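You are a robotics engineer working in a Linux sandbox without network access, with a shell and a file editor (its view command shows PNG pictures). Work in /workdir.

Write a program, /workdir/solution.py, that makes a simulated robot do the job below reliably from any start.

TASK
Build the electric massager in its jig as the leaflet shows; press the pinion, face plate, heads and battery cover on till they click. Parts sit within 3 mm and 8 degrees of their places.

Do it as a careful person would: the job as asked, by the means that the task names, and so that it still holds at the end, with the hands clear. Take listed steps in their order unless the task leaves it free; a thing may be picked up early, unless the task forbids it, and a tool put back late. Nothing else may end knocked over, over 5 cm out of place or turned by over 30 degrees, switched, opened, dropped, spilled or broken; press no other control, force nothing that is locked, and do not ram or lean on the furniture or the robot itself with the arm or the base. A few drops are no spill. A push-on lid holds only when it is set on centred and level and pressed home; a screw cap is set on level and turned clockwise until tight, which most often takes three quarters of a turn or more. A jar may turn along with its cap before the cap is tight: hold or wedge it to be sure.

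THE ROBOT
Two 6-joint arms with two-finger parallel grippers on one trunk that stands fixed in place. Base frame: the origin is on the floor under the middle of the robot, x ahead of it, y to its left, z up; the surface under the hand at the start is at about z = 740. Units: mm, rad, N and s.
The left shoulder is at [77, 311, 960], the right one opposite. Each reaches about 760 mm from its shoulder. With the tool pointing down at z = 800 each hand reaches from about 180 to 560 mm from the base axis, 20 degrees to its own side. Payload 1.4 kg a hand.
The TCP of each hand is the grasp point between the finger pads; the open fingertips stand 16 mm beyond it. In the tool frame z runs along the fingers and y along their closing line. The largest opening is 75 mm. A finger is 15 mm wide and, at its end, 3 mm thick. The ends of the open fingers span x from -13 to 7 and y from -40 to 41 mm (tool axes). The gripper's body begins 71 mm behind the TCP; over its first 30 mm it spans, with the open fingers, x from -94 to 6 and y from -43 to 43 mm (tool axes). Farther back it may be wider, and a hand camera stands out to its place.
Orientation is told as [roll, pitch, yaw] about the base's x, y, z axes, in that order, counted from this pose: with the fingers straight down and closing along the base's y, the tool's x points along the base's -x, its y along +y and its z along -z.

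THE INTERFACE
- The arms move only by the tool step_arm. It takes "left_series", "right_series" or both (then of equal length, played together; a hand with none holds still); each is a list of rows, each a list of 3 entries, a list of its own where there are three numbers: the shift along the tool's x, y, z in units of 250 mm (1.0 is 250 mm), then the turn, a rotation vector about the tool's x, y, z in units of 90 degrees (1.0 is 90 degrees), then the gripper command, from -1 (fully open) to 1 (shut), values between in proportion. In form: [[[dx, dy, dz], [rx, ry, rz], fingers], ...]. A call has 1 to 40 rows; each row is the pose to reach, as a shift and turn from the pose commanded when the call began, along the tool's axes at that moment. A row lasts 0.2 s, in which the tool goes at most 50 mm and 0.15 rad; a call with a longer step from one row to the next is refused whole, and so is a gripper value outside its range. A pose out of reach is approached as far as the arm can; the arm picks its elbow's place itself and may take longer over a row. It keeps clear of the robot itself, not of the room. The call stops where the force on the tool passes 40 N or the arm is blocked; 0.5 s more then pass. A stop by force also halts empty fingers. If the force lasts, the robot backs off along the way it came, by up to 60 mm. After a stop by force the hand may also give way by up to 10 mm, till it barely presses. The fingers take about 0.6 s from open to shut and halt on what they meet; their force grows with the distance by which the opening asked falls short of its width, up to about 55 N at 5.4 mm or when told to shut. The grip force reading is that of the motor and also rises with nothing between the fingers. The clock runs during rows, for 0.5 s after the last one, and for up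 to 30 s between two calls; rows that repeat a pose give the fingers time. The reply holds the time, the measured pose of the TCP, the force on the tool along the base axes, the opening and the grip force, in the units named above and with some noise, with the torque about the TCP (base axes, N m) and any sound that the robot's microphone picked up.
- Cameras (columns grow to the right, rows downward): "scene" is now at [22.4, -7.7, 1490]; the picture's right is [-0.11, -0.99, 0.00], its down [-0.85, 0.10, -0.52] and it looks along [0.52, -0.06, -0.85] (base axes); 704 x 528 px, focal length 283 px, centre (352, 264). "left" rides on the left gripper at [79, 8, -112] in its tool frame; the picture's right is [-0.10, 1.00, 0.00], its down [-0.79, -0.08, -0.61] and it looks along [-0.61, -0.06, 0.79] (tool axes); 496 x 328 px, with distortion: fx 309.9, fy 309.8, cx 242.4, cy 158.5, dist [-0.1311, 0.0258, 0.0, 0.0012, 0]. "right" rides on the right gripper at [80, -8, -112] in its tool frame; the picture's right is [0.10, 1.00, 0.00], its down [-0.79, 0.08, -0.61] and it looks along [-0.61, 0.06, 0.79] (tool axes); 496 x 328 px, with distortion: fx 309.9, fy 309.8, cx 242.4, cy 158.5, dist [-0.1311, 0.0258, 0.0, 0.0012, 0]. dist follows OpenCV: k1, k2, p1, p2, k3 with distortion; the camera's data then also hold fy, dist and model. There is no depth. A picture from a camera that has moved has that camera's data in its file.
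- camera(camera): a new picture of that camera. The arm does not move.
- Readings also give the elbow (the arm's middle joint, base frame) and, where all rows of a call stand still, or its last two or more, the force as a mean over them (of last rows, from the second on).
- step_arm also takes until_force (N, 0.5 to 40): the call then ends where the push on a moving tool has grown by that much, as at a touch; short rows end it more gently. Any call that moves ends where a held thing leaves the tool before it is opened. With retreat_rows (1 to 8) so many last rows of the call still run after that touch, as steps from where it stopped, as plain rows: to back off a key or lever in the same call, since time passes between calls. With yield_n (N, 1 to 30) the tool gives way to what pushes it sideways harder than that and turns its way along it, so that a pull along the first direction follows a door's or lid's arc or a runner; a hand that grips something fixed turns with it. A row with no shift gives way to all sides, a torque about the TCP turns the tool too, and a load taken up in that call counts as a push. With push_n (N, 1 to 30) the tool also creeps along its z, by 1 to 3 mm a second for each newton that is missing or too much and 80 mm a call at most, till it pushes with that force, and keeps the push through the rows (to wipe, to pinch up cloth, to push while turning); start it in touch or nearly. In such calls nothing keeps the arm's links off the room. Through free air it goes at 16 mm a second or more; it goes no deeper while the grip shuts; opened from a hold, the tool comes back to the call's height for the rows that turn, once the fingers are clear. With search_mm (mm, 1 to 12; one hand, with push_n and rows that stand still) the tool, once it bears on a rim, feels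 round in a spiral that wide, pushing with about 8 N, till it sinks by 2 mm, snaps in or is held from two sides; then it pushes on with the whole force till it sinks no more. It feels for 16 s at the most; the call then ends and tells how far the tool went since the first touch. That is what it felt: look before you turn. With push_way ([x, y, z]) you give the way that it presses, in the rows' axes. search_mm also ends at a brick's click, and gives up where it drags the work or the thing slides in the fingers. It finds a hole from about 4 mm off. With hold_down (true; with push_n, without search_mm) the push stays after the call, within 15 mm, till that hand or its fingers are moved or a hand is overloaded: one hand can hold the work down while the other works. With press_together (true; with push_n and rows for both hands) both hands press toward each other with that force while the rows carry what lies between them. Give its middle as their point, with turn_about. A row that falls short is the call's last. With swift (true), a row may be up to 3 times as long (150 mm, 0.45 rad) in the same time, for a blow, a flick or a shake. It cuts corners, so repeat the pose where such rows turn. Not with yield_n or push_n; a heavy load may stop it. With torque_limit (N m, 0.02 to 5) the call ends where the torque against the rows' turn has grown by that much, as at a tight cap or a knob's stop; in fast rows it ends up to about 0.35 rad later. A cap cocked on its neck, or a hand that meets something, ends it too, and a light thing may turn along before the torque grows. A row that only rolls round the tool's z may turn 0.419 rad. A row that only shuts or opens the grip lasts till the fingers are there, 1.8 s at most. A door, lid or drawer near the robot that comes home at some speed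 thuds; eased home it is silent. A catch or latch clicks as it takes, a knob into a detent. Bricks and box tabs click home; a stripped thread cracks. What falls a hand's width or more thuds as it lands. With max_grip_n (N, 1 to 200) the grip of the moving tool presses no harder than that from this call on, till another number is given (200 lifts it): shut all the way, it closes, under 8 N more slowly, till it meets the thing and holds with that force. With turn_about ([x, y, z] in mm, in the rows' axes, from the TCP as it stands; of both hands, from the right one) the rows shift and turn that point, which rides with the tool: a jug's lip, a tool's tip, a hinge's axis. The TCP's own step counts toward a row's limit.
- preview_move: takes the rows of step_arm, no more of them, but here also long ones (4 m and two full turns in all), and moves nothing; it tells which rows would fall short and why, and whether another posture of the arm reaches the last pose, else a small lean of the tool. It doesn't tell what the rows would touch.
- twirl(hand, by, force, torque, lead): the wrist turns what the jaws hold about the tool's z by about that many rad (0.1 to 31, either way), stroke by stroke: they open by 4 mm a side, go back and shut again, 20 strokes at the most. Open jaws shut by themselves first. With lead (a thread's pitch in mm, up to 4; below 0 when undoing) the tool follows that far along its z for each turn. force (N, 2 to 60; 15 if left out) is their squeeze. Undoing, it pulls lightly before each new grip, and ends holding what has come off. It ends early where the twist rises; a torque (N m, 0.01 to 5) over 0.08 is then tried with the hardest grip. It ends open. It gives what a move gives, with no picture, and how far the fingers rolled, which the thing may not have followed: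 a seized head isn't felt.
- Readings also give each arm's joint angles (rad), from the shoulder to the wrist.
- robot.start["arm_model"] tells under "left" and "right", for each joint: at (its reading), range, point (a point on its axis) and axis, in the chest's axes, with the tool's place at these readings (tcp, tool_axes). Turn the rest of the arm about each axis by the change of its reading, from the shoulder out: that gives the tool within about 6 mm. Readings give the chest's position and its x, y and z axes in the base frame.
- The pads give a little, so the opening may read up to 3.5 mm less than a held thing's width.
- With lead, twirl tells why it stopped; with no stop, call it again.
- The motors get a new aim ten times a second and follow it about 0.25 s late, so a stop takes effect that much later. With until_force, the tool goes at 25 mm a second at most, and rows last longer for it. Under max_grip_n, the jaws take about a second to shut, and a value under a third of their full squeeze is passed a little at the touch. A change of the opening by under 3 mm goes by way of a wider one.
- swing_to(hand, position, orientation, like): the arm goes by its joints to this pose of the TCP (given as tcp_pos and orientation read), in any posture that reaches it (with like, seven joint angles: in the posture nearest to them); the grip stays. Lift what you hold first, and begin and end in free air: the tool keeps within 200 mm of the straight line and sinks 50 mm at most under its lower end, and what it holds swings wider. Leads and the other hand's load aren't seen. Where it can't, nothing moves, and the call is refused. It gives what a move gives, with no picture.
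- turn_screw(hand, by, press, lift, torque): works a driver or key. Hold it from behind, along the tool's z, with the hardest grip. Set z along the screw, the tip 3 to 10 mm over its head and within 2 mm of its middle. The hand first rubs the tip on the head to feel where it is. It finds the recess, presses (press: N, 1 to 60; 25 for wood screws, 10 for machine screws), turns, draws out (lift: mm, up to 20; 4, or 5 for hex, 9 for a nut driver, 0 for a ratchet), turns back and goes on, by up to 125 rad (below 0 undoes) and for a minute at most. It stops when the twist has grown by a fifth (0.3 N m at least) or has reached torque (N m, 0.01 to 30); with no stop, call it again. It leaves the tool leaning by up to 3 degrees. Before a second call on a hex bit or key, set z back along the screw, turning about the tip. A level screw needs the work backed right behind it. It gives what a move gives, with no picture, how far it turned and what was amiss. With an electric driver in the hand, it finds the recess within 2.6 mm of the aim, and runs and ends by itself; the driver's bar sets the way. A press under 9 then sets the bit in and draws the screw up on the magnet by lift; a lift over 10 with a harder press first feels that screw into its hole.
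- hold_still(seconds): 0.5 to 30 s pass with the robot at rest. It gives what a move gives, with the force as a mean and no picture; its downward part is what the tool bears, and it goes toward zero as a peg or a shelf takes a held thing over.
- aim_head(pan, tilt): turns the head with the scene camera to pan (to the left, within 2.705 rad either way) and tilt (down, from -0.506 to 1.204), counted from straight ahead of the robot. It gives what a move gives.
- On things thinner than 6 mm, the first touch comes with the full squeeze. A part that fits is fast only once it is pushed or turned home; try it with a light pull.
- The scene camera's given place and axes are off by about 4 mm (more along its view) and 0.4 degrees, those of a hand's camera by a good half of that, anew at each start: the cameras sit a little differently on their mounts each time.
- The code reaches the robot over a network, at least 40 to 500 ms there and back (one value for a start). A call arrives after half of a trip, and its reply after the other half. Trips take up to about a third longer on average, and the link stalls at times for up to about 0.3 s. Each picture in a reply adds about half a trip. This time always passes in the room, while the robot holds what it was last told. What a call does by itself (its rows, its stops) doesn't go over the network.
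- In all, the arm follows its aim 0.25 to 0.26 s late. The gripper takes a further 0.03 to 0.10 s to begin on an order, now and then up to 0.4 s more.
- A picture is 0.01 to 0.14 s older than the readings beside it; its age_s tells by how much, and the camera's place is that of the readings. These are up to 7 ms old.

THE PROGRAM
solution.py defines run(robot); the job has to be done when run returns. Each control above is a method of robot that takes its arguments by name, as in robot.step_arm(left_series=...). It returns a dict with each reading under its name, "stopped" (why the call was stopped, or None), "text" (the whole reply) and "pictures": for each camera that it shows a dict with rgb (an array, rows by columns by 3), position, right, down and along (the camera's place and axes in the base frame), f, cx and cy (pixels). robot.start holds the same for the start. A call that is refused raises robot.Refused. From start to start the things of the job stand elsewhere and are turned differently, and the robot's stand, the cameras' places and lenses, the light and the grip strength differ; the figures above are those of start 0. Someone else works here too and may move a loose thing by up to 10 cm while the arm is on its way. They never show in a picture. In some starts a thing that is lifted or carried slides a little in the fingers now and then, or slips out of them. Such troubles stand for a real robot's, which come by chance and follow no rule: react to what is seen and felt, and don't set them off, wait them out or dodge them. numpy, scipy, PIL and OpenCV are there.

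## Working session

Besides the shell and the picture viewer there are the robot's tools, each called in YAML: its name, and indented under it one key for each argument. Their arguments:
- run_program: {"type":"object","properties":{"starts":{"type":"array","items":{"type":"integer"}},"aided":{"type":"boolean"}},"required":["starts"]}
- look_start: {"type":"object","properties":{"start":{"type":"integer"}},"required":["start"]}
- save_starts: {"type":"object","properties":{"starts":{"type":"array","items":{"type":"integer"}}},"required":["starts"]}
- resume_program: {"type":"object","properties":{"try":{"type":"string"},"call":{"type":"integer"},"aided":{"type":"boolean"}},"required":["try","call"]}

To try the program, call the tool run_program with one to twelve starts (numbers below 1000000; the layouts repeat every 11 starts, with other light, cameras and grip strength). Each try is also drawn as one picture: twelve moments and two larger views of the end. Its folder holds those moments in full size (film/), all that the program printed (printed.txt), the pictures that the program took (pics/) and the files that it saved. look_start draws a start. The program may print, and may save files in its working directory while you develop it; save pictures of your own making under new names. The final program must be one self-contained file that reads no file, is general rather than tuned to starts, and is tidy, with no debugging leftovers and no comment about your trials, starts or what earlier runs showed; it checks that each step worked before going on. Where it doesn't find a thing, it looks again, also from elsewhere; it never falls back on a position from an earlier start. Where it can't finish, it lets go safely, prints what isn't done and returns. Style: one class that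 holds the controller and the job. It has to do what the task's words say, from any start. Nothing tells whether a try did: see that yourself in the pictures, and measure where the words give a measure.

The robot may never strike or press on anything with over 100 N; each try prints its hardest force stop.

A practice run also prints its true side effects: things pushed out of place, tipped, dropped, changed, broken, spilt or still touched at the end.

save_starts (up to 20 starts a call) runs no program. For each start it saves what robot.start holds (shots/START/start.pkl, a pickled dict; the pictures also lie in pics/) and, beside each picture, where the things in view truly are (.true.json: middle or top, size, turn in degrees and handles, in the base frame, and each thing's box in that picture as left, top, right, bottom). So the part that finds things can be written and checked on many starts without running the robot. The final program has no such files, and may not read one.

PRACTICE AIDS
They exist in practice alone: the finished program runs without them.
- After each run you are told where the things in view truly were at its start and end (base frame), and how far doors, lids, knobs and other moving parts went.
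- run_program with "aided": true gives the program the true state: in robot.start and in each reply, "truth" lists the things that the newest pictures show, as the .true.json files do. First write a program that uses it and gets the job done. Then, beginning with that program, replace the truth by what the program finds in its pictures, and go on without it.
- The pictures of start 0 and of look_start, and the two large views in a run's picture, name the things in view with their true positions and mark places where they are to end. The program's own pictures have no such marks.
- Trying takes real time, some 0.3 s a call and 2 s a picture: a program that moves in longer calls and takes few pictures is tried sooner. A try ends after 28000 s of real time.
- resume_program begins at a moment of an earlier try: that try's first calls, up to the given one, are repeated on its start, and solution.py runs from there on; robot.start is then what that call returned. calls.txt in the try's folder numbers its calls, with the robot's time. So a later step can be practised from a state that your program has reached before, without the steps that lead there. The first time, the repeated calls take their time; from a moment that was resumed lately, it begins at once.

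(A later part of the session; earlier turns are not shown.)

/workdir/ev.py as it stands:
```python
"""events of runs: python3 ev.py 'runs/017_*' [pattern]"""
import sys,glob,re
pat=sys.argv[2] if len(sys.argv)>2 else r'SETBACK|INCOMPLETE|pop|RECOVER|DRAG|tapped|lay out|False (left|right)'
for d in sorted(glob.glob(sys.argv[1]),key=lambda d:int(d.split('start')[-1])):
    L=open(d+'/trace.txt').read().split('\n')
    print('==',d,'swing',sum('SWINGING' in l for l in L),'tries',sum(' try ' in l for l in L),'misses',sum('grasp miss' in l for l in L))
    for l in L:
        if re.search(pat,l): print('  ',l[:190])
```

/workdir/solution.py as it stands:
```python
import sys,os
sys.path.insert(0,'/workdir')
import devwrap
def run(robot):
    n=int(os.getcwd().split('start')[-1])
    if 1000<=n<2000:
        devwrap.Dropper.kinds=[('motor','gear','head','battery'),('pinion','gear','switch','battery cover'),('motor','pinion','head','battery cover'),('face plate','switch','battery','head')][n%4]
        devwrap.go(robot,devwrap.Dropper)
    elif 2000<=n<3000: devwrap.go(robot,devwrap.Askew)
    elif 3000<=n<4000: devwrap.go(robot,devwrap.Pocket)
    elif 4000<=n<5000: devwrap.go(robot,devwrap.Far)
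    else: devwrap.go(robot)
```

run_program:
  starts: [178,189,200,211,148,149,150,151,152,153,154,157]

```text
start 178: the program ran to its end; ended at 826 s after 391 calls; force stops 0; side effects: none; picture: runs/041_start178/film.png
truly, at the start (base frame, mm): small motor middle [524.0, 222.0, 760.0], turned -76.0 degrees; nylon gear middle [736.0, 376.0, 753.0], turned 104.0 degrees; nylon gear middle [587.0, 309.0, 753.0], turned 170.0 degrees; nylon gear middle [385.0, 62.0, 753.0], turned -16.0 degrees; nylon gear middle [441.0, 270.0, 753.0], turned -8.0 degrees; battery pack middle [509.0, -53.0, 749.0], turned -65.0 degrees; brass pinion middle [699.0, 185.0, 746.0], turned -21.0 degrees; face plate middle [650.0, -95.0, 749.0], turned 134.0 degrees; massage head middle [382.0, -15.0, 752.0], turned -8.0 degrees; massage head middle [546.0, -152.0, 752.0], turned 136.0 degrees; massage head middle [479.0, -120.0, 752.0], turned 33.0 degrees; massage head middle [464.0, 4.0, 752.0], turned 166.0 degrees; battery cover middle [496.0, -286.0, 751.0], turned 23.0 degrees; massager housing middle [590.0, 86.0, 775.0], turned -90.0 degrees
truly, at the end (base frame, mm): battery pack middle [590.0, 47.0, 787.0], turned -90.0 degrees; switch module middle [591.0, 24.0, 787.0], turned 90.0 degrees; face plate middle [590.0, 113.0, 806.0], turned 180.0 degrees; massage head middle [608.0, 131.0, 818.0], turned 33.0 degrees; massage head middle [572.0, 95.0, 819.0], turned 147.0 degrees; massage head middle [572.0, 131.0, 819.0], turned 64.0 degrees; massage head middle [608.0, 95.0, 818.0], turned -163.0 degrees; battery cover middle [590.0, 36.0, 789.0], turned 90.0 degrees
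The massager is built.
calls 391 real 1385 cpu 53

start 189: the program ran to its end; ended at 824 s after 366 calls; force stops 0; side effects: none; picture: runs/041_start189/film.png
truly, at the start (base frame, mm): small motor middle [524.0, 222.0, 760.0], turned -76.0 degrees; nylon gear middle [736.0, 376.0, 753.0], turned 104.0 degrees; nylon gear middle [587.0, 309.0, 753.0], turned 170.0 degrees; nylon gear middle [385.0, 62.0, 753.0], turned -16.0 degrees; nylon gear middle [441.0, 270.0, 753.0], turned -8.0 degrees; battery pack middle [509.0, -53.0, 749.0], turned -65.0 degrees; brass pinion middle [699.0, 185.0, 746.0], turned -21.0 degrees; face plate middle [650.0, -95.0, 749.0], turned 134.0 degrees; massage head middle [382.0, -15.0, 752.0], turned -8.0 degrees; massage head middle [546.0, -152.0, 752.0], turned 136.0 degrees; massage head middle [479.0, -120.0, 752.0], turned 33.0 degrees; massage head middle [464.0, 4.0, 752.0], turned 166.0 degrees; battery cover middle [496.0, -286.0, 751.0], turned 23.0 degrees; massager housing middle [590.0, 86.0, 775.0], turned -90.0 degrees
truly, at the end (base frame, mm): battery pack middle [591.0, 48.0, 787.0], turned -90.0 degrees; switch module middle [590.0, 25.0, 787.0], turned 90.0 degrees; face plate middle [590.0, 114.0, 806.0], turned -90.0 degrees; massage head middle [608.0, 96.0, 818.0], turned 24.0 degrees; massage head middle [572.0, 96.0, 818.0], turned -178.0 degrees; massage head middle [572.0, 132.0, 818.0], turned 65.0 degrees; massage head middle [608.0, 132.0, 818.0], turned 148.0 degrees; battery cover middle [590.0, 37.0, 789.0], turned 90.0 degrees
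The massager is built.
calls 366 real 1356 cpu 52

start 200: the program ran to its end; ended at 793 s after 383 calls; force stops 0; side effects: none; picture: runs/041_start200/film.png
truly, at the start (base frame, mm): small motor middle [524.0, 222.0, 760.0], turned -76.0 degrees; nylon gear middle [736.0, 376.0, 753.0], turned 104.0 degrees; nylon gear middle [587.0, 309.0, 753.0], turned 170.0 degrees; nylon gear middle [385.0, 62.0, 753.0], turned -16.0 degrees; nylon gear middle [441.0, 270.0, 753.0], turned -8.0 degrees; battery pack middle [509.0, -53.0, 749.0], turned -65.0 degrees; brass pinion middle [699.0, 185.0, 746.0], turned -21.0 degrees; face plate middle [650.0, -95.0, 749.0], turned 134.0 degrees; massage head middle [382.0, -15.0, 752.0], turned -8.0 degrees; massage head middle [546.0, -152.0, 752.0], turned 136.0 degrees; massage head middle [479.0, -120.0, 752.0], turned 33.0 degrees; massage head middle [464.0, 4.0, 752.0], turned 166.0 degrees; battery cover middle [496.0, -286.0, 751.0], turned 23.0 degrees; massager housing middle [590.0, 86.0, 775.0], turned -90.0 degrees
truly, at the end (base frame, mm): battery pack middle [590.0, 48.0, 787.0], turned -90.0 degrees; switch module middle [590.0, 25.0, 787.0], turned 90.0 degrees; face plate middle [590.0, 114.0, 806.0], turned 0.0 degrees; massage head middle [572.0, 132.0, 818.0], turned -47.0 degrees; massage head middle [572.0, 96.0, 818.0], turned 156.0 degrees; massage head middle [608.0, 96.0, 819.0], turned 65.0 degrees; massage head middle [608.0, 132.0, 818.0], turned -153.0 degrees; battery cover middle [590.0, 37.0, 789.0], turned 90.0 degrees
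The massager is built.
calls 383 real 1348 cpu 51

start 211: the program ran to its end; ended at 968 s after 439 calls; force stops 0; side effects: none; picture: runs/041_start211/film.png
truly, at the start (base frame, mm): small motor middle [524.0, 222.0, 760.0], turned -76.0 degrees; nylon gear middle [736.0, 376.0, 753.0], turned 104.0 degrees; nylon gear middle [587.0, 309.0, 753.0], turned 170.0 degrees; nylon gear middle [385.0, 62.0, 753.0], turned -16.0 degrees; nylon gear middle [441.0, 270.0, 753.0], turned -8.0 degrees; battery pack middle [509.0, -53.0, 749.0], turned -65.0 degrees; brass pinion middle [699.0, 185.0, 746.0], turned -21.0 degrees; face plate middle [650.0, -95.0, 749.0], turned 134.0 degrees; massage head middle [382.0, -15.0, 752.0], turned -8.0 degrees; massage head middle [546.0, -152.0, 752.0], turned 136.0 degrees; massage head middle [479.0, -120.0, 752.0], turned 33.0 degrees; massage head middle [464.0, 4.0, 752.0], turned 166.0 degrees; battery cover middle [496.0, -286.0, 751.0], turned 23.0 degrees; massager housing middle [590.0, 86.0, 775.0], turned -90.0 degrees
truly, at the end (base frame, mm): battery pack middle [590.0, 47.0, 787.0], turned -90.0 degrees; switch module middle [590.0, 24.0, 787.0], turned 91.0 degrees; face plate middle [590.0, 113.0, 806.0], turned 0.0 degrees; massage head middle [572.0, 131.0, 818.0], turned -47.0 degrees; massage head middle [572.0, 95.0, 819.0], turned -174.0 degrees; massage head middle [608.0, 95.0, 818.0], turned 74.0 degrees; massage head middle [608.0, 131.0, 818.0], turned -94.0 degrees; battery cover middle [590.0, 36.0, 789.0], turned 90.0 degrees
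The massager is built.
calls 439 real 1529 cpu 82

start 148: the program ran to its end; ended at 667 s after 319 calls; force stops 0; side effects: none; picture: runs/041_start148/film.png
truly, at the start (base frame, mm): small motor middle [339.0, 237.0, 760.0], turned 174.0 degrees; nylon gear middle [582.0, 188.0, 753.0], turned -72.0 degrees; nylon gear middle [403.0, 51.0, 753.0], turned 41.0 degrees; nylon gear middle [562.0, 114.0, 753.0], turned 101.0 degrees; nylon gear middle [635.0, 249.0, 753.0], turned -180.0 degrees; battery pack middle [410.0, 196.0, 749.0], turned -165.0 degrees; switch module middle [563.0, 391.0, 749.0], turned 147.0 degrees; brass pinion middle [529.0, 293.0, 746.0], turned -64.0 degrees; face plate middle [381.0, -118.0, 749.0], turned 149.0 degrees; massage head middle [428.0, -398.0, 752.0], turned 8.0 degrees; massage head middle [580.0, -362.0, 752.0], turned -9.0 degrees; massage head middle [463.0, -295.0, 752.0], turned 98.0 degrees; massage head middle [462.0, 60.0, 752.0], turned -50.0 degrees; battery cover middle [394.0, -273.0, 751.0], turned -102.0 degrees; massager housing middle [540.0, -64.0, 775.0], turned -90.0 degrees
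truly, at the end (base frame, mm): switch module middle [540.0, -125.0, 787.0], turned -90.0 degrees; face plate middle [541.0, -35.0, 806.0], turned 180.0 degrees; massage head middle [523.0, -53.0, 818.0], turned 9.0 degrees; massage head middle [559.0, -53.0, 818.0], turned -38.0 degrees; massage head middle [523.0, -17.0, 818.0], turned 98.0 degrees; massage head middle [559.0, -17.0, 818.0], turned -49.0 degrees; battery cover middle [540.0, -112.0, 789.0], turned -90.0 degrees
The massager is built.
calls 319 real 1224 cpu 42

start 149: the program ran to its end; ended at 701 s after 326 calls; force stops 0; side effects: none; picture: runs/041_start149/film.png
truly, at the start (base frame, mm): small motor middle [570.0, 105.0, 760.0], turned -58.0 degrees; nylon gear middle [673.0, 39.0, 753.0], turned 91.0 degrees; nylon gear middle [593.0, 249.0, 753.0], turned 11.0 degrees; nylon gear middle [505.0, 370.0, 753.0], turned -166.0 degrees; nylon gear middle [431.0, 111.0, 753.0], turned -163.0 degrees; battery pack middle [635.0, -26.0, 749.0], turned -60.0 degrees; switch module middle [460.0, 180.0, 749.0], turned -151.0 degrees; brass pinion middle [672.0, 178.0, 746.0], turned 81.0 degrees; face plate middle [362.0, -289.0, 749.0], turned 102.0 degrees; massage head middle [461.0, 13.0, 752.0], turned 169.0 degrees; massage head middle [442.0, -87.0, 752.0], turned 102.0 degrees; massage head middle [647.0, -110.0, 752.0], turned 104.0 degrees; massage head middle [549.0, -227.0, 752.0], turned -70.0 degrees; battery cover middle [380.0, -398.0, 751.0], turned -156.0 degrees; massager housing middle [540.0, -64.0, 775.0], turned -90.0 degrees
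truly, at the end (base frame, mm): nylon gear middle [522.0, -52.0, 800.0], turned 121.0 degrees; nylon gear middle [523.0, -17.0, 800.0], turned 1.0 degrees; nylon gear middle [558.0, -53.0, 800.0], turned -176.0 degrees; battery pack middle [540.0, -101.0, 787.0], turned -90.0 degrees; face plate middle [540.0, -35.0, 806.0], turned -180.0 degrees; massage head middle [558.0, -53.0, 818.0], turned 80.0 degrees; massage head middle [559.0, -17.0, 818.0], turned 92.0 degrees; massage head middle [522.0, -52.0, 818.0], turned 124.0 degrees; massage head middle [523.0, -17.0, 818.0], turned -80.0 degrees; battery cover middle [540.0, -112.0, 789.0], turned -90.0 degrees
The massager is built.
calls 326 real 1241 cpu 42

start 150: the program ran to its end; ended at 1100 s after 437 calls; force stops 0; side effects: none; picture: runs/041_start150/film.png
truly, at the start (base frame, mm): small motor middle [381.0, 58.0, 760.0], turned -34.0 degrees; nylon gear middle [598.0, 112.0, 753.0], turned 113.0 degrees; nylon gear middle [474.0, 88.0, 753.0], turned -77.0 degrees; nylon gear middle [476.0, 305.0, 753.0], turned 115.0 degrees; nylon gear middle [410.0, 116.0, 753.0], turned -48.0 degrees; battery pack middle [406.0, -38.0, 749.0], turned 118.0 degrees; switch module middle [503.0, 1.0, 749.0], turned -116.0 degrees; brass pinion middle [595.0, -2.0, 746.0], turned -50.0 degrees; face plate middle [422.0, -191.0, 749.0], turned 88.0 degrees; massage head middle [563.0, -239.0, 752.0], turned -51.0 degrees; massage head middle [527.0, -532.0, 752.0], turned -117.0 degrees; massage head middle [589.0, -339.0, 752.0], turned 64.0 degrees; massage head middle [523.0, -375.0, 752.0], turned -10.0 degrees; battery cover middle [371.0, -494.0, 751.0], turned -96.0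 degrees
truly, at the end (base frame, mm): battery pack middle [406.0, -38.0, 749.0], turned 118.0 degrees; switch module middle [541.0, -175.0, 787.0], turned -90.0 degrees; face plate middle [540.0, -85.0, 806.0], turned 180.0 degrees; massage head middle [558.0, -67.0, 818.0], turned -60.0 degrees; massage head middle [522.0, -103.0, 818.0], turned -5.0 degrees; massage head middle [522.0, -67.0, 818.0], turned 56.0 degrees; massage head middle [558.0, -103.0, 818.0], turned 81.0 degrees; battery cover middle [371.0, -494.0, 751.0], turned -96.0 degrees
Not done: a switch isn't fitted; a battery isn't fitted; a battery cover isn't fitted.
calls 437 real 1749 cpu 178

start 151: the program ran to its end; ended at 892 s after 387 calls; force stops 0; side effects: none; picture: runs/041_start151/film.png
truly, at the start (base frame, mm): small motor middle [339.0, 141.0, 760.0], turned 173.0 degrees; nylon gear middle [367.0, 283.0, 753.0], turned 111.0 degrees; nylon gear middle [459.0, 206.0, 753.0], turned -37.0 degrees; nylon gear middle [454.0, 116.0, 753.0], turned -1.0 degrees; nylon gear middle [652.0, 97.0, 753.0], turned 83.0 degrees; battery pack middle [621.0, 326.0, 749.0], turned -87.0 degrees; switch module middle [540.0, 232.0, 749.0], turned 44.0 degrees; brass pinion middle [453.0, -60.0, 746.0], turned 170.0 degrees; face plate middle [601.0, -199.0, 749.0], turned -102.0 degrees; massage head middle [672.0, -72.0, 752.0], turned 72.0 degrees; massage head middle [408.0, -307.0, 752.0], turned -95.0 degrees; massage head middle [632.0, -3.0, 752.0], turned -174.0 degrees; massage head middle [393.0, 136.0, 752.0], turned -121.0 degrees; battery cover middle [384.0, -140.0, 751.0], turned -135.0 degrees; massager housing middle [540.0, 36.0,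 775.0], turned -90.0 degrees
truly, at the end (base frame, mm): battery pack middle [540.0, -1.0, 787.0], turned -90.0 degrees; switch module middle [540.0, -24.0, 787.0], turned 90.0 degrees; face plate middle [541.0, 65.0, 806.0], turned -90.0 degrees; massage head middle [523.0, 83.0, 818.0], turned 22.0 degrees; massage head middle [559.0, 47.0, 818.0], turned 175.0 degrees; massage head middle [523.0, 47.0, 818.0], turned -154.0 degrees; massage head middle [559.0, 83.0, 818.0], turned -32.0 degrees; battery cover middle [540.0, -12.0, 789.0], turned -90.0 degrees
The massager is built.
calls 387 real 1518 cpu 51

start 152: the program ran to its end; ended at 672 s after 330 calls; force stops 0; side effects: none; picture: runs/041_start152/film.png
truly, at the start (base frame, mm): small motor middle [483.0, 294.0, 760.0], turned 92.0 degrees; nylon gear middle [557.0, 368.0, 753.0], turned 163.0 degrees; nylon gear middle [295.0, 185.0, 753.0], turned -8.0 degrees; nylon gear middle [434.0, 351.0, 753.0], turned 157.0 degrees; nylon gear middle [352.0, 270.0, 753.0], turned 120.0 degrees; battery pack middle [287.0, 116.0, 749.0], turned -1.0 degrees; switch module middle [302.0, 428.0, 749.0], turned -28.0 degrees; brass pinion middle [408.0, 198.0, 746.0], turned -176.0 degrees; face plate middle [551.0, -83.0, 749.0], turned 174.0 degrees; massage head middle [360.0, 124.0, 752.0], turned 118.0 degrees; massage head middle [324.0, 42.0, 752.0], turned -30.0 degrees; massage head middle [572.0, 148.0, 752.0], turned 173.0 degrees; massage head middle [562.0, -183.0, 752.0], turned 162.0 degrees; battery cover middle [569.0, -296.0, 751.0], turned -75.0 degrees; massager housing middle [490.0, 86.0, 775.0], turned -90.0 degrees
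truly, at the end (base frame, mm): battery pack middle [490.0, 49.0, 787.0], turned 89.0 degrees; switch module middle [489.0, 26.0, 787.0], turned -91.0 degrees; face plate middle [491.0, 115.0, 806.0], turned 179.0 degrees; massage head middle [509.0, 132.0, 818.0], turned 157.0 degrees; massage head middle [509.0, 97.0, 818.0], turned -140.0 degrees; massage head middle [474.0, 133.0, 818.0], turned 150.0 degrees; massage head middle [472.0, 97.0, 818.0], turned 161.0 degrees; battery cover middle [490.0, 38.0, 789.0], turned 90.0 degrees; massager housing middle [491.0, 87.0, 775.0], turned -91.0 degrees
The massager is built.
calls 330 real 1229 cpu 48

start 153: the program ran to its end; ended at 740 s after 313 calls; force stops 0; side effects: none; picture: runs/041_start153/film.png
truly, at the start (base frame, mm): small motor middle [303.0, 247.0, 760.0], turned 115.0 degrees; nylon gear middle [584.0, 251.0, 753.0], turned -109.0 degrees; nylon gear middle [675.0, 473.0, 753.0], turned 14.0 degrees; nylon gear middle [334.0, 313.0, 753.0], turned -177.0 degrees; nylon gear middle [523.0, 301.0, 753.0], turned -131.0 degrees; battery pack middle [583.0, 141.0, 749.0], turned 178.0 degrees; switch module middle [404.0, 394.0, 749.0], turned -150.0 degrees; brass pinion middle [579.0, 350.0, 746.0], turned -142.0 degrees; face plate middle [497.0, -78.0, 749.0], turned -175.0 degrees; massage head middle [375.0, 188.0, 752.0], turned -137.0 degrees; massage head middle [396.0, -48.0, 752.0], turned -164.0 degrees; massage head middle [428.0, 205.0, 752.0], turned 114.0 degrees; massage head middle [404.0, -241.0, 752.0], turned -167.0 degrees; battery cover middle [474.0, -220.0, 751.0], turned 13.0 degrees; massager housing middle [490.0, 86.0, 775.0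], turned -90.0 degrees
truly, at the end (base frame, mm): battery pack middle [490.0, 49.0, 787.0], turned -90.0 degrees; switch module middle [490.0, 25.0, 787.0], turned -90.0 degrees; face plate middle [491.0, 115.0, 806.0], turned 179.0 degrees; massage head middle [509.0, 97.0, 818.0], turned -158.0 degrees; massage head middle [509.0, 133.0, 818.0], turned -164.0 degrees; massage head middle [473.0, 133.0, 818.0], turned -177.0 degrees; massage head middle [473.0, 97.0, 819.0], turned -177.0 degrees; battery cover middle [490.0, 38.0, 789.0], turned 90.0 degrees; massager housing middle [490.0, 86.0, 775.0], turned -90.0 degrees
The massager is built.
calls 313 real 1240 cpu 46

start 154: the program ran to its end; ended at 767 s after 362 calls; force stops 0; side effects: none; picture: runs/041_start154/film.png
truly, at the start (base frame, mm): small motor middle [628.0, 167.0, 760.0], turned -177.0 degrees; nylon gear middle [495.0, 313.0, 753.0], turned 103.0 degrees; nylon gear middle [556.0, 179.0, 753.0], turned 162.0 degrees; nylon gear middle [383.0, 51.0, 753.0], turned 90.0 degrees; nylon gear middle [503.0, 389.0, 753.0], turned -75.0 degrees; battery pack middle [462.0, 242.0, 749.0], turned 163.0 degrees; switch module middle [430.0, 409.0, 749.0], turned 44.0 degrees; brass pinion middle [632.0, 309.0, 746.0], turned -24.0 degrees; face plate middle [581.0, -172.0, 749.0], turned -36.0 degrees; massage head middle [546.0, -290.0, 752.0], turned 109.0 degrees; massage head middle [330.0, -326.0, 752.0], turned 51.0 degrees; massage head middle [354.0, -263.0, 752.0], turned 100.0 degrees; massage head middle [602.0, -303.0, 752.0], turned -68.0 degrees; battery cover middle [413.0, -169.0, 751.0], turned -2.0 degrees; massager housing middle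 [540.0, -14.0, 775.0], turned -90.0 degrees
truly, at the end (base frame, mm): battery pack middle [539.0, -52.0, 787.0], turned -91.0 degrees; switch module middle [540.0, -75.0, 787.0], turned -91.0 degrees; face plate middle [540.0, 14.0, 806.0], turned -1.0 degrees; massage head middle [559.0, 32.0, 818.0], turned 109.0 degrees; massage head middle [522.0, -3.0, 819.0], turned 41.0 degrees; massage head middle [559.0, -4.0, 818.0], turned 91.0 degrees; massage head middle [523.0, 32.0, 818.0], turned -58.0 degrees; battery cover middle [540.0, -63.0, 789.0], turned 89.0 degrees
The massager is built.
calls 362 real 1325 cpu 46

start 157: the program ran to its end; ended at 817 s after 348 calls; force stops 0; side effects: none; picture: runs/041_start157/film.png
truly, at the start (base frame, mm): small motor middle [393.0, 194.0, 760.0], turned -154.0 degrees; nylon gear middle [637.0, 159.0, 753.0], turned -103.0 degrees; nylon gear middle [626.0, 246.0, 753.0], turned 131.0 degrees; nylon gear middle [476.0, 73.0, 753.0], turned 165.0 degrees; nylon gear middle [469.0, 14.0, 753.0], turned 57.0 degrees; battery pack middle [449.0, 195.0, 749.0], turned 27.0 degrees; switch module middle [703.0, 248.0, 749.0], turned -164.0 degrees; face plate middle [770.0, -198.0, 749.0], turned 93.0 degrees; massage head middle [475.0, -51.0, 752.0], turned 20.0 degrees; massage head middle [395.0, -31.0, 752.0], turned 123.0 degrees; massage head middle [553.0, -319.0, 752.0], turned -111.0 degrees; massage head middle [499.0, -107.0, 752.0], turned 72.0 degrees; battery cover middle [473.0, -313.0, 751.0], turned -63.0 degrees; massager housing middle [590.0, -14.0, 775.0], turned -90.0 degrees
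truly, at the end (base frame, mm): battery pack middle [590.0, -53.0, 787.0], turned 90.0 degrees; switch module middle [590.0, -76.0, 787.0], turned 90.0 degrees; face plate middle [590.0, 13.0, 806.0], turned 90.0 degrees; massage head middle [572.0, 31.0, 819.0], turned 100.0 degrees; massage head middle [572.0, -5.0, 818.0], turned 124.0 degrees; massage head middle [608.0, -5.0, 818.0], turned -41.0 degrees; massage head middle [608.0, 31.0, 818.0], turned 135.0 degrees; battery cover middle [590.0, -64.0, 789.0], turned -89.0 degrees
The massager is built.
calls 348 real 1358 cpu 66
```

```bash
cd /workdir && python3 build.py && python3 ev.py 'runs/041_*' 'SETBACK|INCOMPLETE|pop|RECOVER|DRAG|FALLEN|found 1[0-3]|found 1[5-9]|lay out|tapped.* 3 $|thud' | cut -c1-170 | head -70; sed -n '/PLAN switch/,$p' runs/041_start150/trace.txt | head -50 | cut -c1-190
```

```text
2253 lines; longest 130
== runs/041_start148 swing 0 tries 15 misses 23
== runs/041_start149 swing 2 tries 15 misses 26
    43 t112 lay out battery True 
    46 t125 SETBACK the battery isn't where it was 
== runs/041_start150 swing 15 tries 14 misses 25
   330 t757 FALLEN switch [251.0 -507.8 747.2] [-0.02 -1.00 0.06] 
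   333 t768 SETBACK the switch isn't where it was 
   344 t797 FALLEN switch [252.4 -506.1 748.3] [-0.02 -1.00 0.02] 
   347 t808 SETBACK the switch isn't where it was 
   354 t824 FALLEN switch [217.8 -689.7 747.0] [0.96 0.29 0.01] 
   356 t835 SETBACK the switch isn't where it was 
   365 t856 FALLEN switch [219.7 -690.3 747.0] [0.96 0.30 -0.00] 
   367 t866 SETBACK the switch isn't where it was 
== runs/041_start151 swing 8 tries 18 misses 27
== runs/041_start152 swing 14 tries 17 misses 18
== runs/041_start153 swing 0 tries 16 misses 19
   119 t294 SETBACK the gear isn't where it was 
== runs/041_start154 swing 5 tries 16 misses 21
== runs/041_start157 swing 4 tries 15 misses 23
   163 t376 SETBACK the face plate is out of reach for this grasp 
   166 t381 DRAG right [-99.1 -13.7 0.00] 55.0 0.95 
== runs/041_start178 swing 0 tries 15 misses 30
   355 t745 HEARD pop 
   364 t760 tapped face plate [0.90 -0.06 -1.6] [-2.8 2.1 4.4] 3 
== runs/041_start189 swing 1 tries 14 misses 28
   257 t558 SETBACK the head isn't where it was 
== runs/041_start200 swing 0 tries 15 misses 31
   130 t259 SETBACK the gear is out of reach for this grasp 
== runs/041_start211 swing 2 tries 14 misses 32
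   401 t882 SETBACK the battery isn't where it was 
259 t588 PLAN switch False right 16 [35.0 35.0] False [1.6 9.9] 2.3 [502.6 -2.0] [490.0 -380.0] [0.00 0.00] 
261 t596 sight switch 0.71 0.33 141 [1.3 2.1 2.7 -0.07 0.19 0.07] 
263 t599 sight switch 0.57 0.21 123 [1.9 -2.3 -0.86 0.01 0.04 -0.32] 
263 t599 grasp miss [0.48 -2.8 -2.5 0.05 0.13 -0.47] 
265 t602 sight switch 0.50 0.36 129 [-3.3 0.78 1.2 -0.06 0.07 -0.60] 
265 t602 grasp miss [0.14 3.0 3.3 0.66 -0.46 -0.61] 
267 t606 sight switch 0.57 0.36 138 [0.92 -0.01 0.04 -0.06 0.04 0.40] 
267 t606 grasp miss [-0.58 -0.52 -2.5 -0.38 0.52 0.22] 
269 t610 sight switch 0.61 0.36 127 [1.5 -0.43 -0.65 0.02 0.08 0.28] 
269 t610 grasp miss [-0.95 -0.97 -2.8 0.22 0.04 0.04] 
271 t614 sight switch 0.52 0.36 134 [-2.1 0.64 0.78 -0.06 0.05 -0.24] 
271 t614 grasp miss [-0.11 2.0 4.7 0.46 -0.70 -0.12] 
272 t615 gripped 14.6 60.2 
275 t626 set down [490.1 -380.0 741.6] 741.7 [-0.90 1.6 4.1] 
279 t631 sight switch 0.65 0.33 141 [3.9 -1.5 1.5 -0.06 0.10 -0.47] 
279 t631 PLAN switch True right 42 [25.0 25.0] 269 [10.3 2.0] 2.4 [494.0 -381.5] [540.8 -175.8] [0.00 0.00] 
281 t638 sight switch 0.69 0.33 138 [-1.7 1.8 -1.4 -0.01 -0.07 0.64] 
283 t642 sight switch 0.66 0.21 136 [-0.27 0.75 -0.54 0.03 0.03 0.06] 
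283 t642 grasp miss [1.6 1.1 -1.7 0.21 -0.36 0.18] 
285 t646 sight switch 0.67 0.21 136 [-0.09 0.28 -0.23 -0.00 -0.01 -0.17] 
285 t646 grasp miss [0.47 -0.10 -0.06 -0.15 0.27 -0.24] 
286 t648 gripped 40.8 60.3 
288 t652 SWINGING [-1.9 0.28 0.34 -0.00 0.11 -0.00] 
289 t652 held 0.60 0.59 [-0.04 0.67 -0.32 0.94 0.01 -0.03] [-0.11 0.67 0.18 0.25 0.09 -0.09] 
289 t652 align [0.48 -1.2 18.3 -0.09 0.52 -0.09] [0.00 0.00 0.00] 
291 t656 SWINGING [-1.6 -0.02 0.13 -0.03 0.15 0.06] 
292 t656 held 0.56 0.57 [0.01 -0.12 0.13 0.20 0.05 -0.03] [-0.10 0.26 0.10 -0.15 0.15 -0.14] 
292 t656 align [-1.6 0.57 8.2 -0.49 -0.24 0.15] [0.00 0.00 0.00] 
292 t656 try [-0.68 -0.18 0.00] [0.00 0.00 0.00] 
293 t661 lowered [0.46 0.64 4.0] [1.9 0.10 4.3] 
294 t662 urged [0.55 0.14 3.9] [-0.40 -0.10 3.9] 
295 t664 pressed [0.04 0.74 3.6] [-0.90 0.20 6.4] 4 
296 t664 SWINGING [-1.6 -0.51 0.33 0.02 0.14 0.08] 
297 t664 held 0.59 0.57 [-0.08 0.54 -0.27 0.50 0.14 -0.12] [-0.09 0.26 0.34 0.22 0.04 -0.06] 
297 t664 align [-1.2 0.55 5.0 0.44 0.03 0.21] [0.03 -0.51 0.46] 
298 t666 try [0.12 -0.89 0.00] [0.00 0.00 0.00] 
299 t670 lowered [0.78 -0.09 5.0] [0.40 -1.6 4.1] 
300 t671 urged [0.78 -0.07 4.8] [1.4 -1.0 6.5] 
301 t672 pressed [0.13 0.79 4.4] [-2.0 0.00 5.9] 4 
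302 t672 SWINGING [-1.7 -0.02 0.30 0.06 0.10 -0.00] 
303 t672 held 0.59 0.56 [-0.15 0.94 -0.51 0.80 0.11 -0.08] [-0.04 0.17 0.45 0.31 0.03 -0.05] 
303 t672 align [-1.4 0.16 5.1 0.17 -0.15 0.21] [0.02 -0.39 0.35] 
304 t674 try [0.98 -0.97 0.00] [0.00 0.00 0.00] 
305 t678 lowered [1.2 -0.46 5.4] [2.1 0.00 5.1] 
306 t680 urged [1.9 -0.15 0.94] [-0.40 0.00 2.8] 
307 t681 pressed [1.6 -1.1 0.35] [-1.2 -0.60 6.4] 4 
307 t681 release 2.6 
311 t686 SWINGING [-1.9 -0.28 0.22 -0.05 0.12 0.05] 
312 t686 rests at [7.5 -2.5 -4.8 0.12 0.02 -0.11] 0.21 
314 t693 odd [389.0 -63.6] 0.41 0.52 93.2 
```

```bash
cd /workdir && ls runs/041_start150 | head -20 && python3 rp.py runs/041_start150 309 310 311 312; ls runs/041_start150/ov | tail -30 | tr '\n' ' '; grep -n "def " src/e_job.py
```

```text
calls.txt
film
film.png
ov
pics
printed.txt
rec.pkl
solution.py
trace.txt
232_0.jpg 234_0.jpg 242_0.jpg 245_0.jpg 248_0.jpg 250_0.jpg 252_0.jpg 261_0.jpg 263_0.jpg 265_0.jpg 267_0.jpg 269_0.jpg 271_0.jpg 279_0.jpg 281_0.jpg 283_0.jpg 285_0.jpg 289_0.jpg 292_0.jpg 297_0.jpg 303_0.jpg 312_0.jpg 330_0.jpg 333_0.jpg 344_0.jpg 347_0.jpg 354_0.jpg 356_0.jpg 365_0.jpg 367_0.jpg 30:    def __init__(self, robot):
45:    def wake(self, side):
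58:    def other(self, arm):
61:    def nearest_arm(self, frame):
64:    def loose(self, part):
67:    def seated(self, *parts):
70:    def on_seat(self, part, seat):
73:    def steps_left(self):
78:    def trace(self, *words, **more):
83:    def tool(self, arm):
86:    def note_sounds(self, reply):
92:    def note_reply(self, reply):
99:    def send(self, arm, aims):
118:    def play(self, arm, course, force=0.0):
131:    def play_free(self, arm, course, gain=0.3):
142:    def follow(self, arm, tools, pace=30.0):
158:    def underside(self, arm, tool):
163:    def climb(self, arm, tool):
171:    def off_leaflet(self, tool):
174:    def renew_aim(self, arm):
186:    def travel(self, arm, goal):
198:    def descent(self, arm, goal, beyond=0.0):
213:    def descend(self, arm, goal):
219:    def shift_aim(self, arm, aim):
223:    def sink(self, arm, depth):
227:    def slack_aim(self, arm):
230:    def press(self, arm, force):
238:    def relax(self, arm):
242:    def set_gap(self, arm, gap):
246:    def lift(self, arm):
249:    def let_go(self, arm, gap):
256:    def park(self, arm):
262:    def go(self, arm, goal, gap):
270:    def bodies(self, but=None, bulk=False):
277:    def look(self, arm):
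291:    def place_view(self, view, tool):
297:    def imagined_view(self, arm, tool, gap, blockers):
302:    def with_things(self, view, but=None):
309:    def jig_in(self, view):
315:    def sight_jig(self, view, reach=14, slack=1.0):
328:    def look_at_housing(self, arm):
337:    def recognise(self, view, part, frame, reach, yaws=None, but=None):
347:    def sight(self, thing, view, reach, least_share=0.3):
366:    def keep_in_sight(self, thing, view, reach):
371:    def forget(self, thing):
375:    def take_stock(self, view, near, reach, but=None):
392:    def examine(self, view, part, spot):
420:    def is_in_plain_view(self, thing, view):
424:    def add_thing(self, part, frame, match):
427:    def look_for_dropped(self, view, part):
448:    def is_vacant(self, spot):
452:    def search(self, satisfied, near, spread, lost=None):
477:    def lookouts(self, arm, grid):
494:    def find_jig(self):
508:    def viewpoints(self, arm, farthest):
520:    def calibrate(self, arm):
555:    def solve_errors(self):
580:    def room(self, points, but=None):
590:    def hand_room(self, arm, tool, gap, but):
596:    def jig_shown(self, arm, tool, gap, thing, seat):
602:    def recalled(self, measure, arm, tool, gap, thing, *more):
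609:    def reach_ease(self, arm, tools):
613:    def appeal(self, arm, tools, weight):
621:    def best_transfer(self, thing, source, goals, holds, seated=False):
652:    def best_move(self, thing, source, goal, seated=False, far=False):
662:    def best_turn(self, thing, source):
672:    def best_step(self, thing, source, seat):
675:    def free_spots(self, thing):
684:    def best_relay(self, thing, seat, far=False):
707:    def best_plan(self, part, seat):
723:    def clearing_plan(self, thing):
733:    def best_touch(self, thing, points):
750:    def grasp_at(self, plan):
756:    def pick(self, plan):
798:    def set_down(self, arm, goal):
813:    def draw_in(self, plate):
822:        def hook():
851:    def measure_held(self, arm, least_match):
869:    def insert(self, plan, seat):
910:    def lower(self, arm, goal, off_seat, most_force):
943:    def jiggle(self, arm):
949:    def release(self, arm):
958:    def inspect(self, arm, thing):
975:    def press_again(self, thing):
997:    def secure(self, last):
1016:    def recover(self):
1034:    def lay_out(self):
1052:    def carry_out(self, plan, seat=None):
1066:    def install(self, part, seat):
1085:    def make_way(self, thing):
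1092:    def prepare(self):
1104:    def assemble(self):
1115:    def build(self):
```

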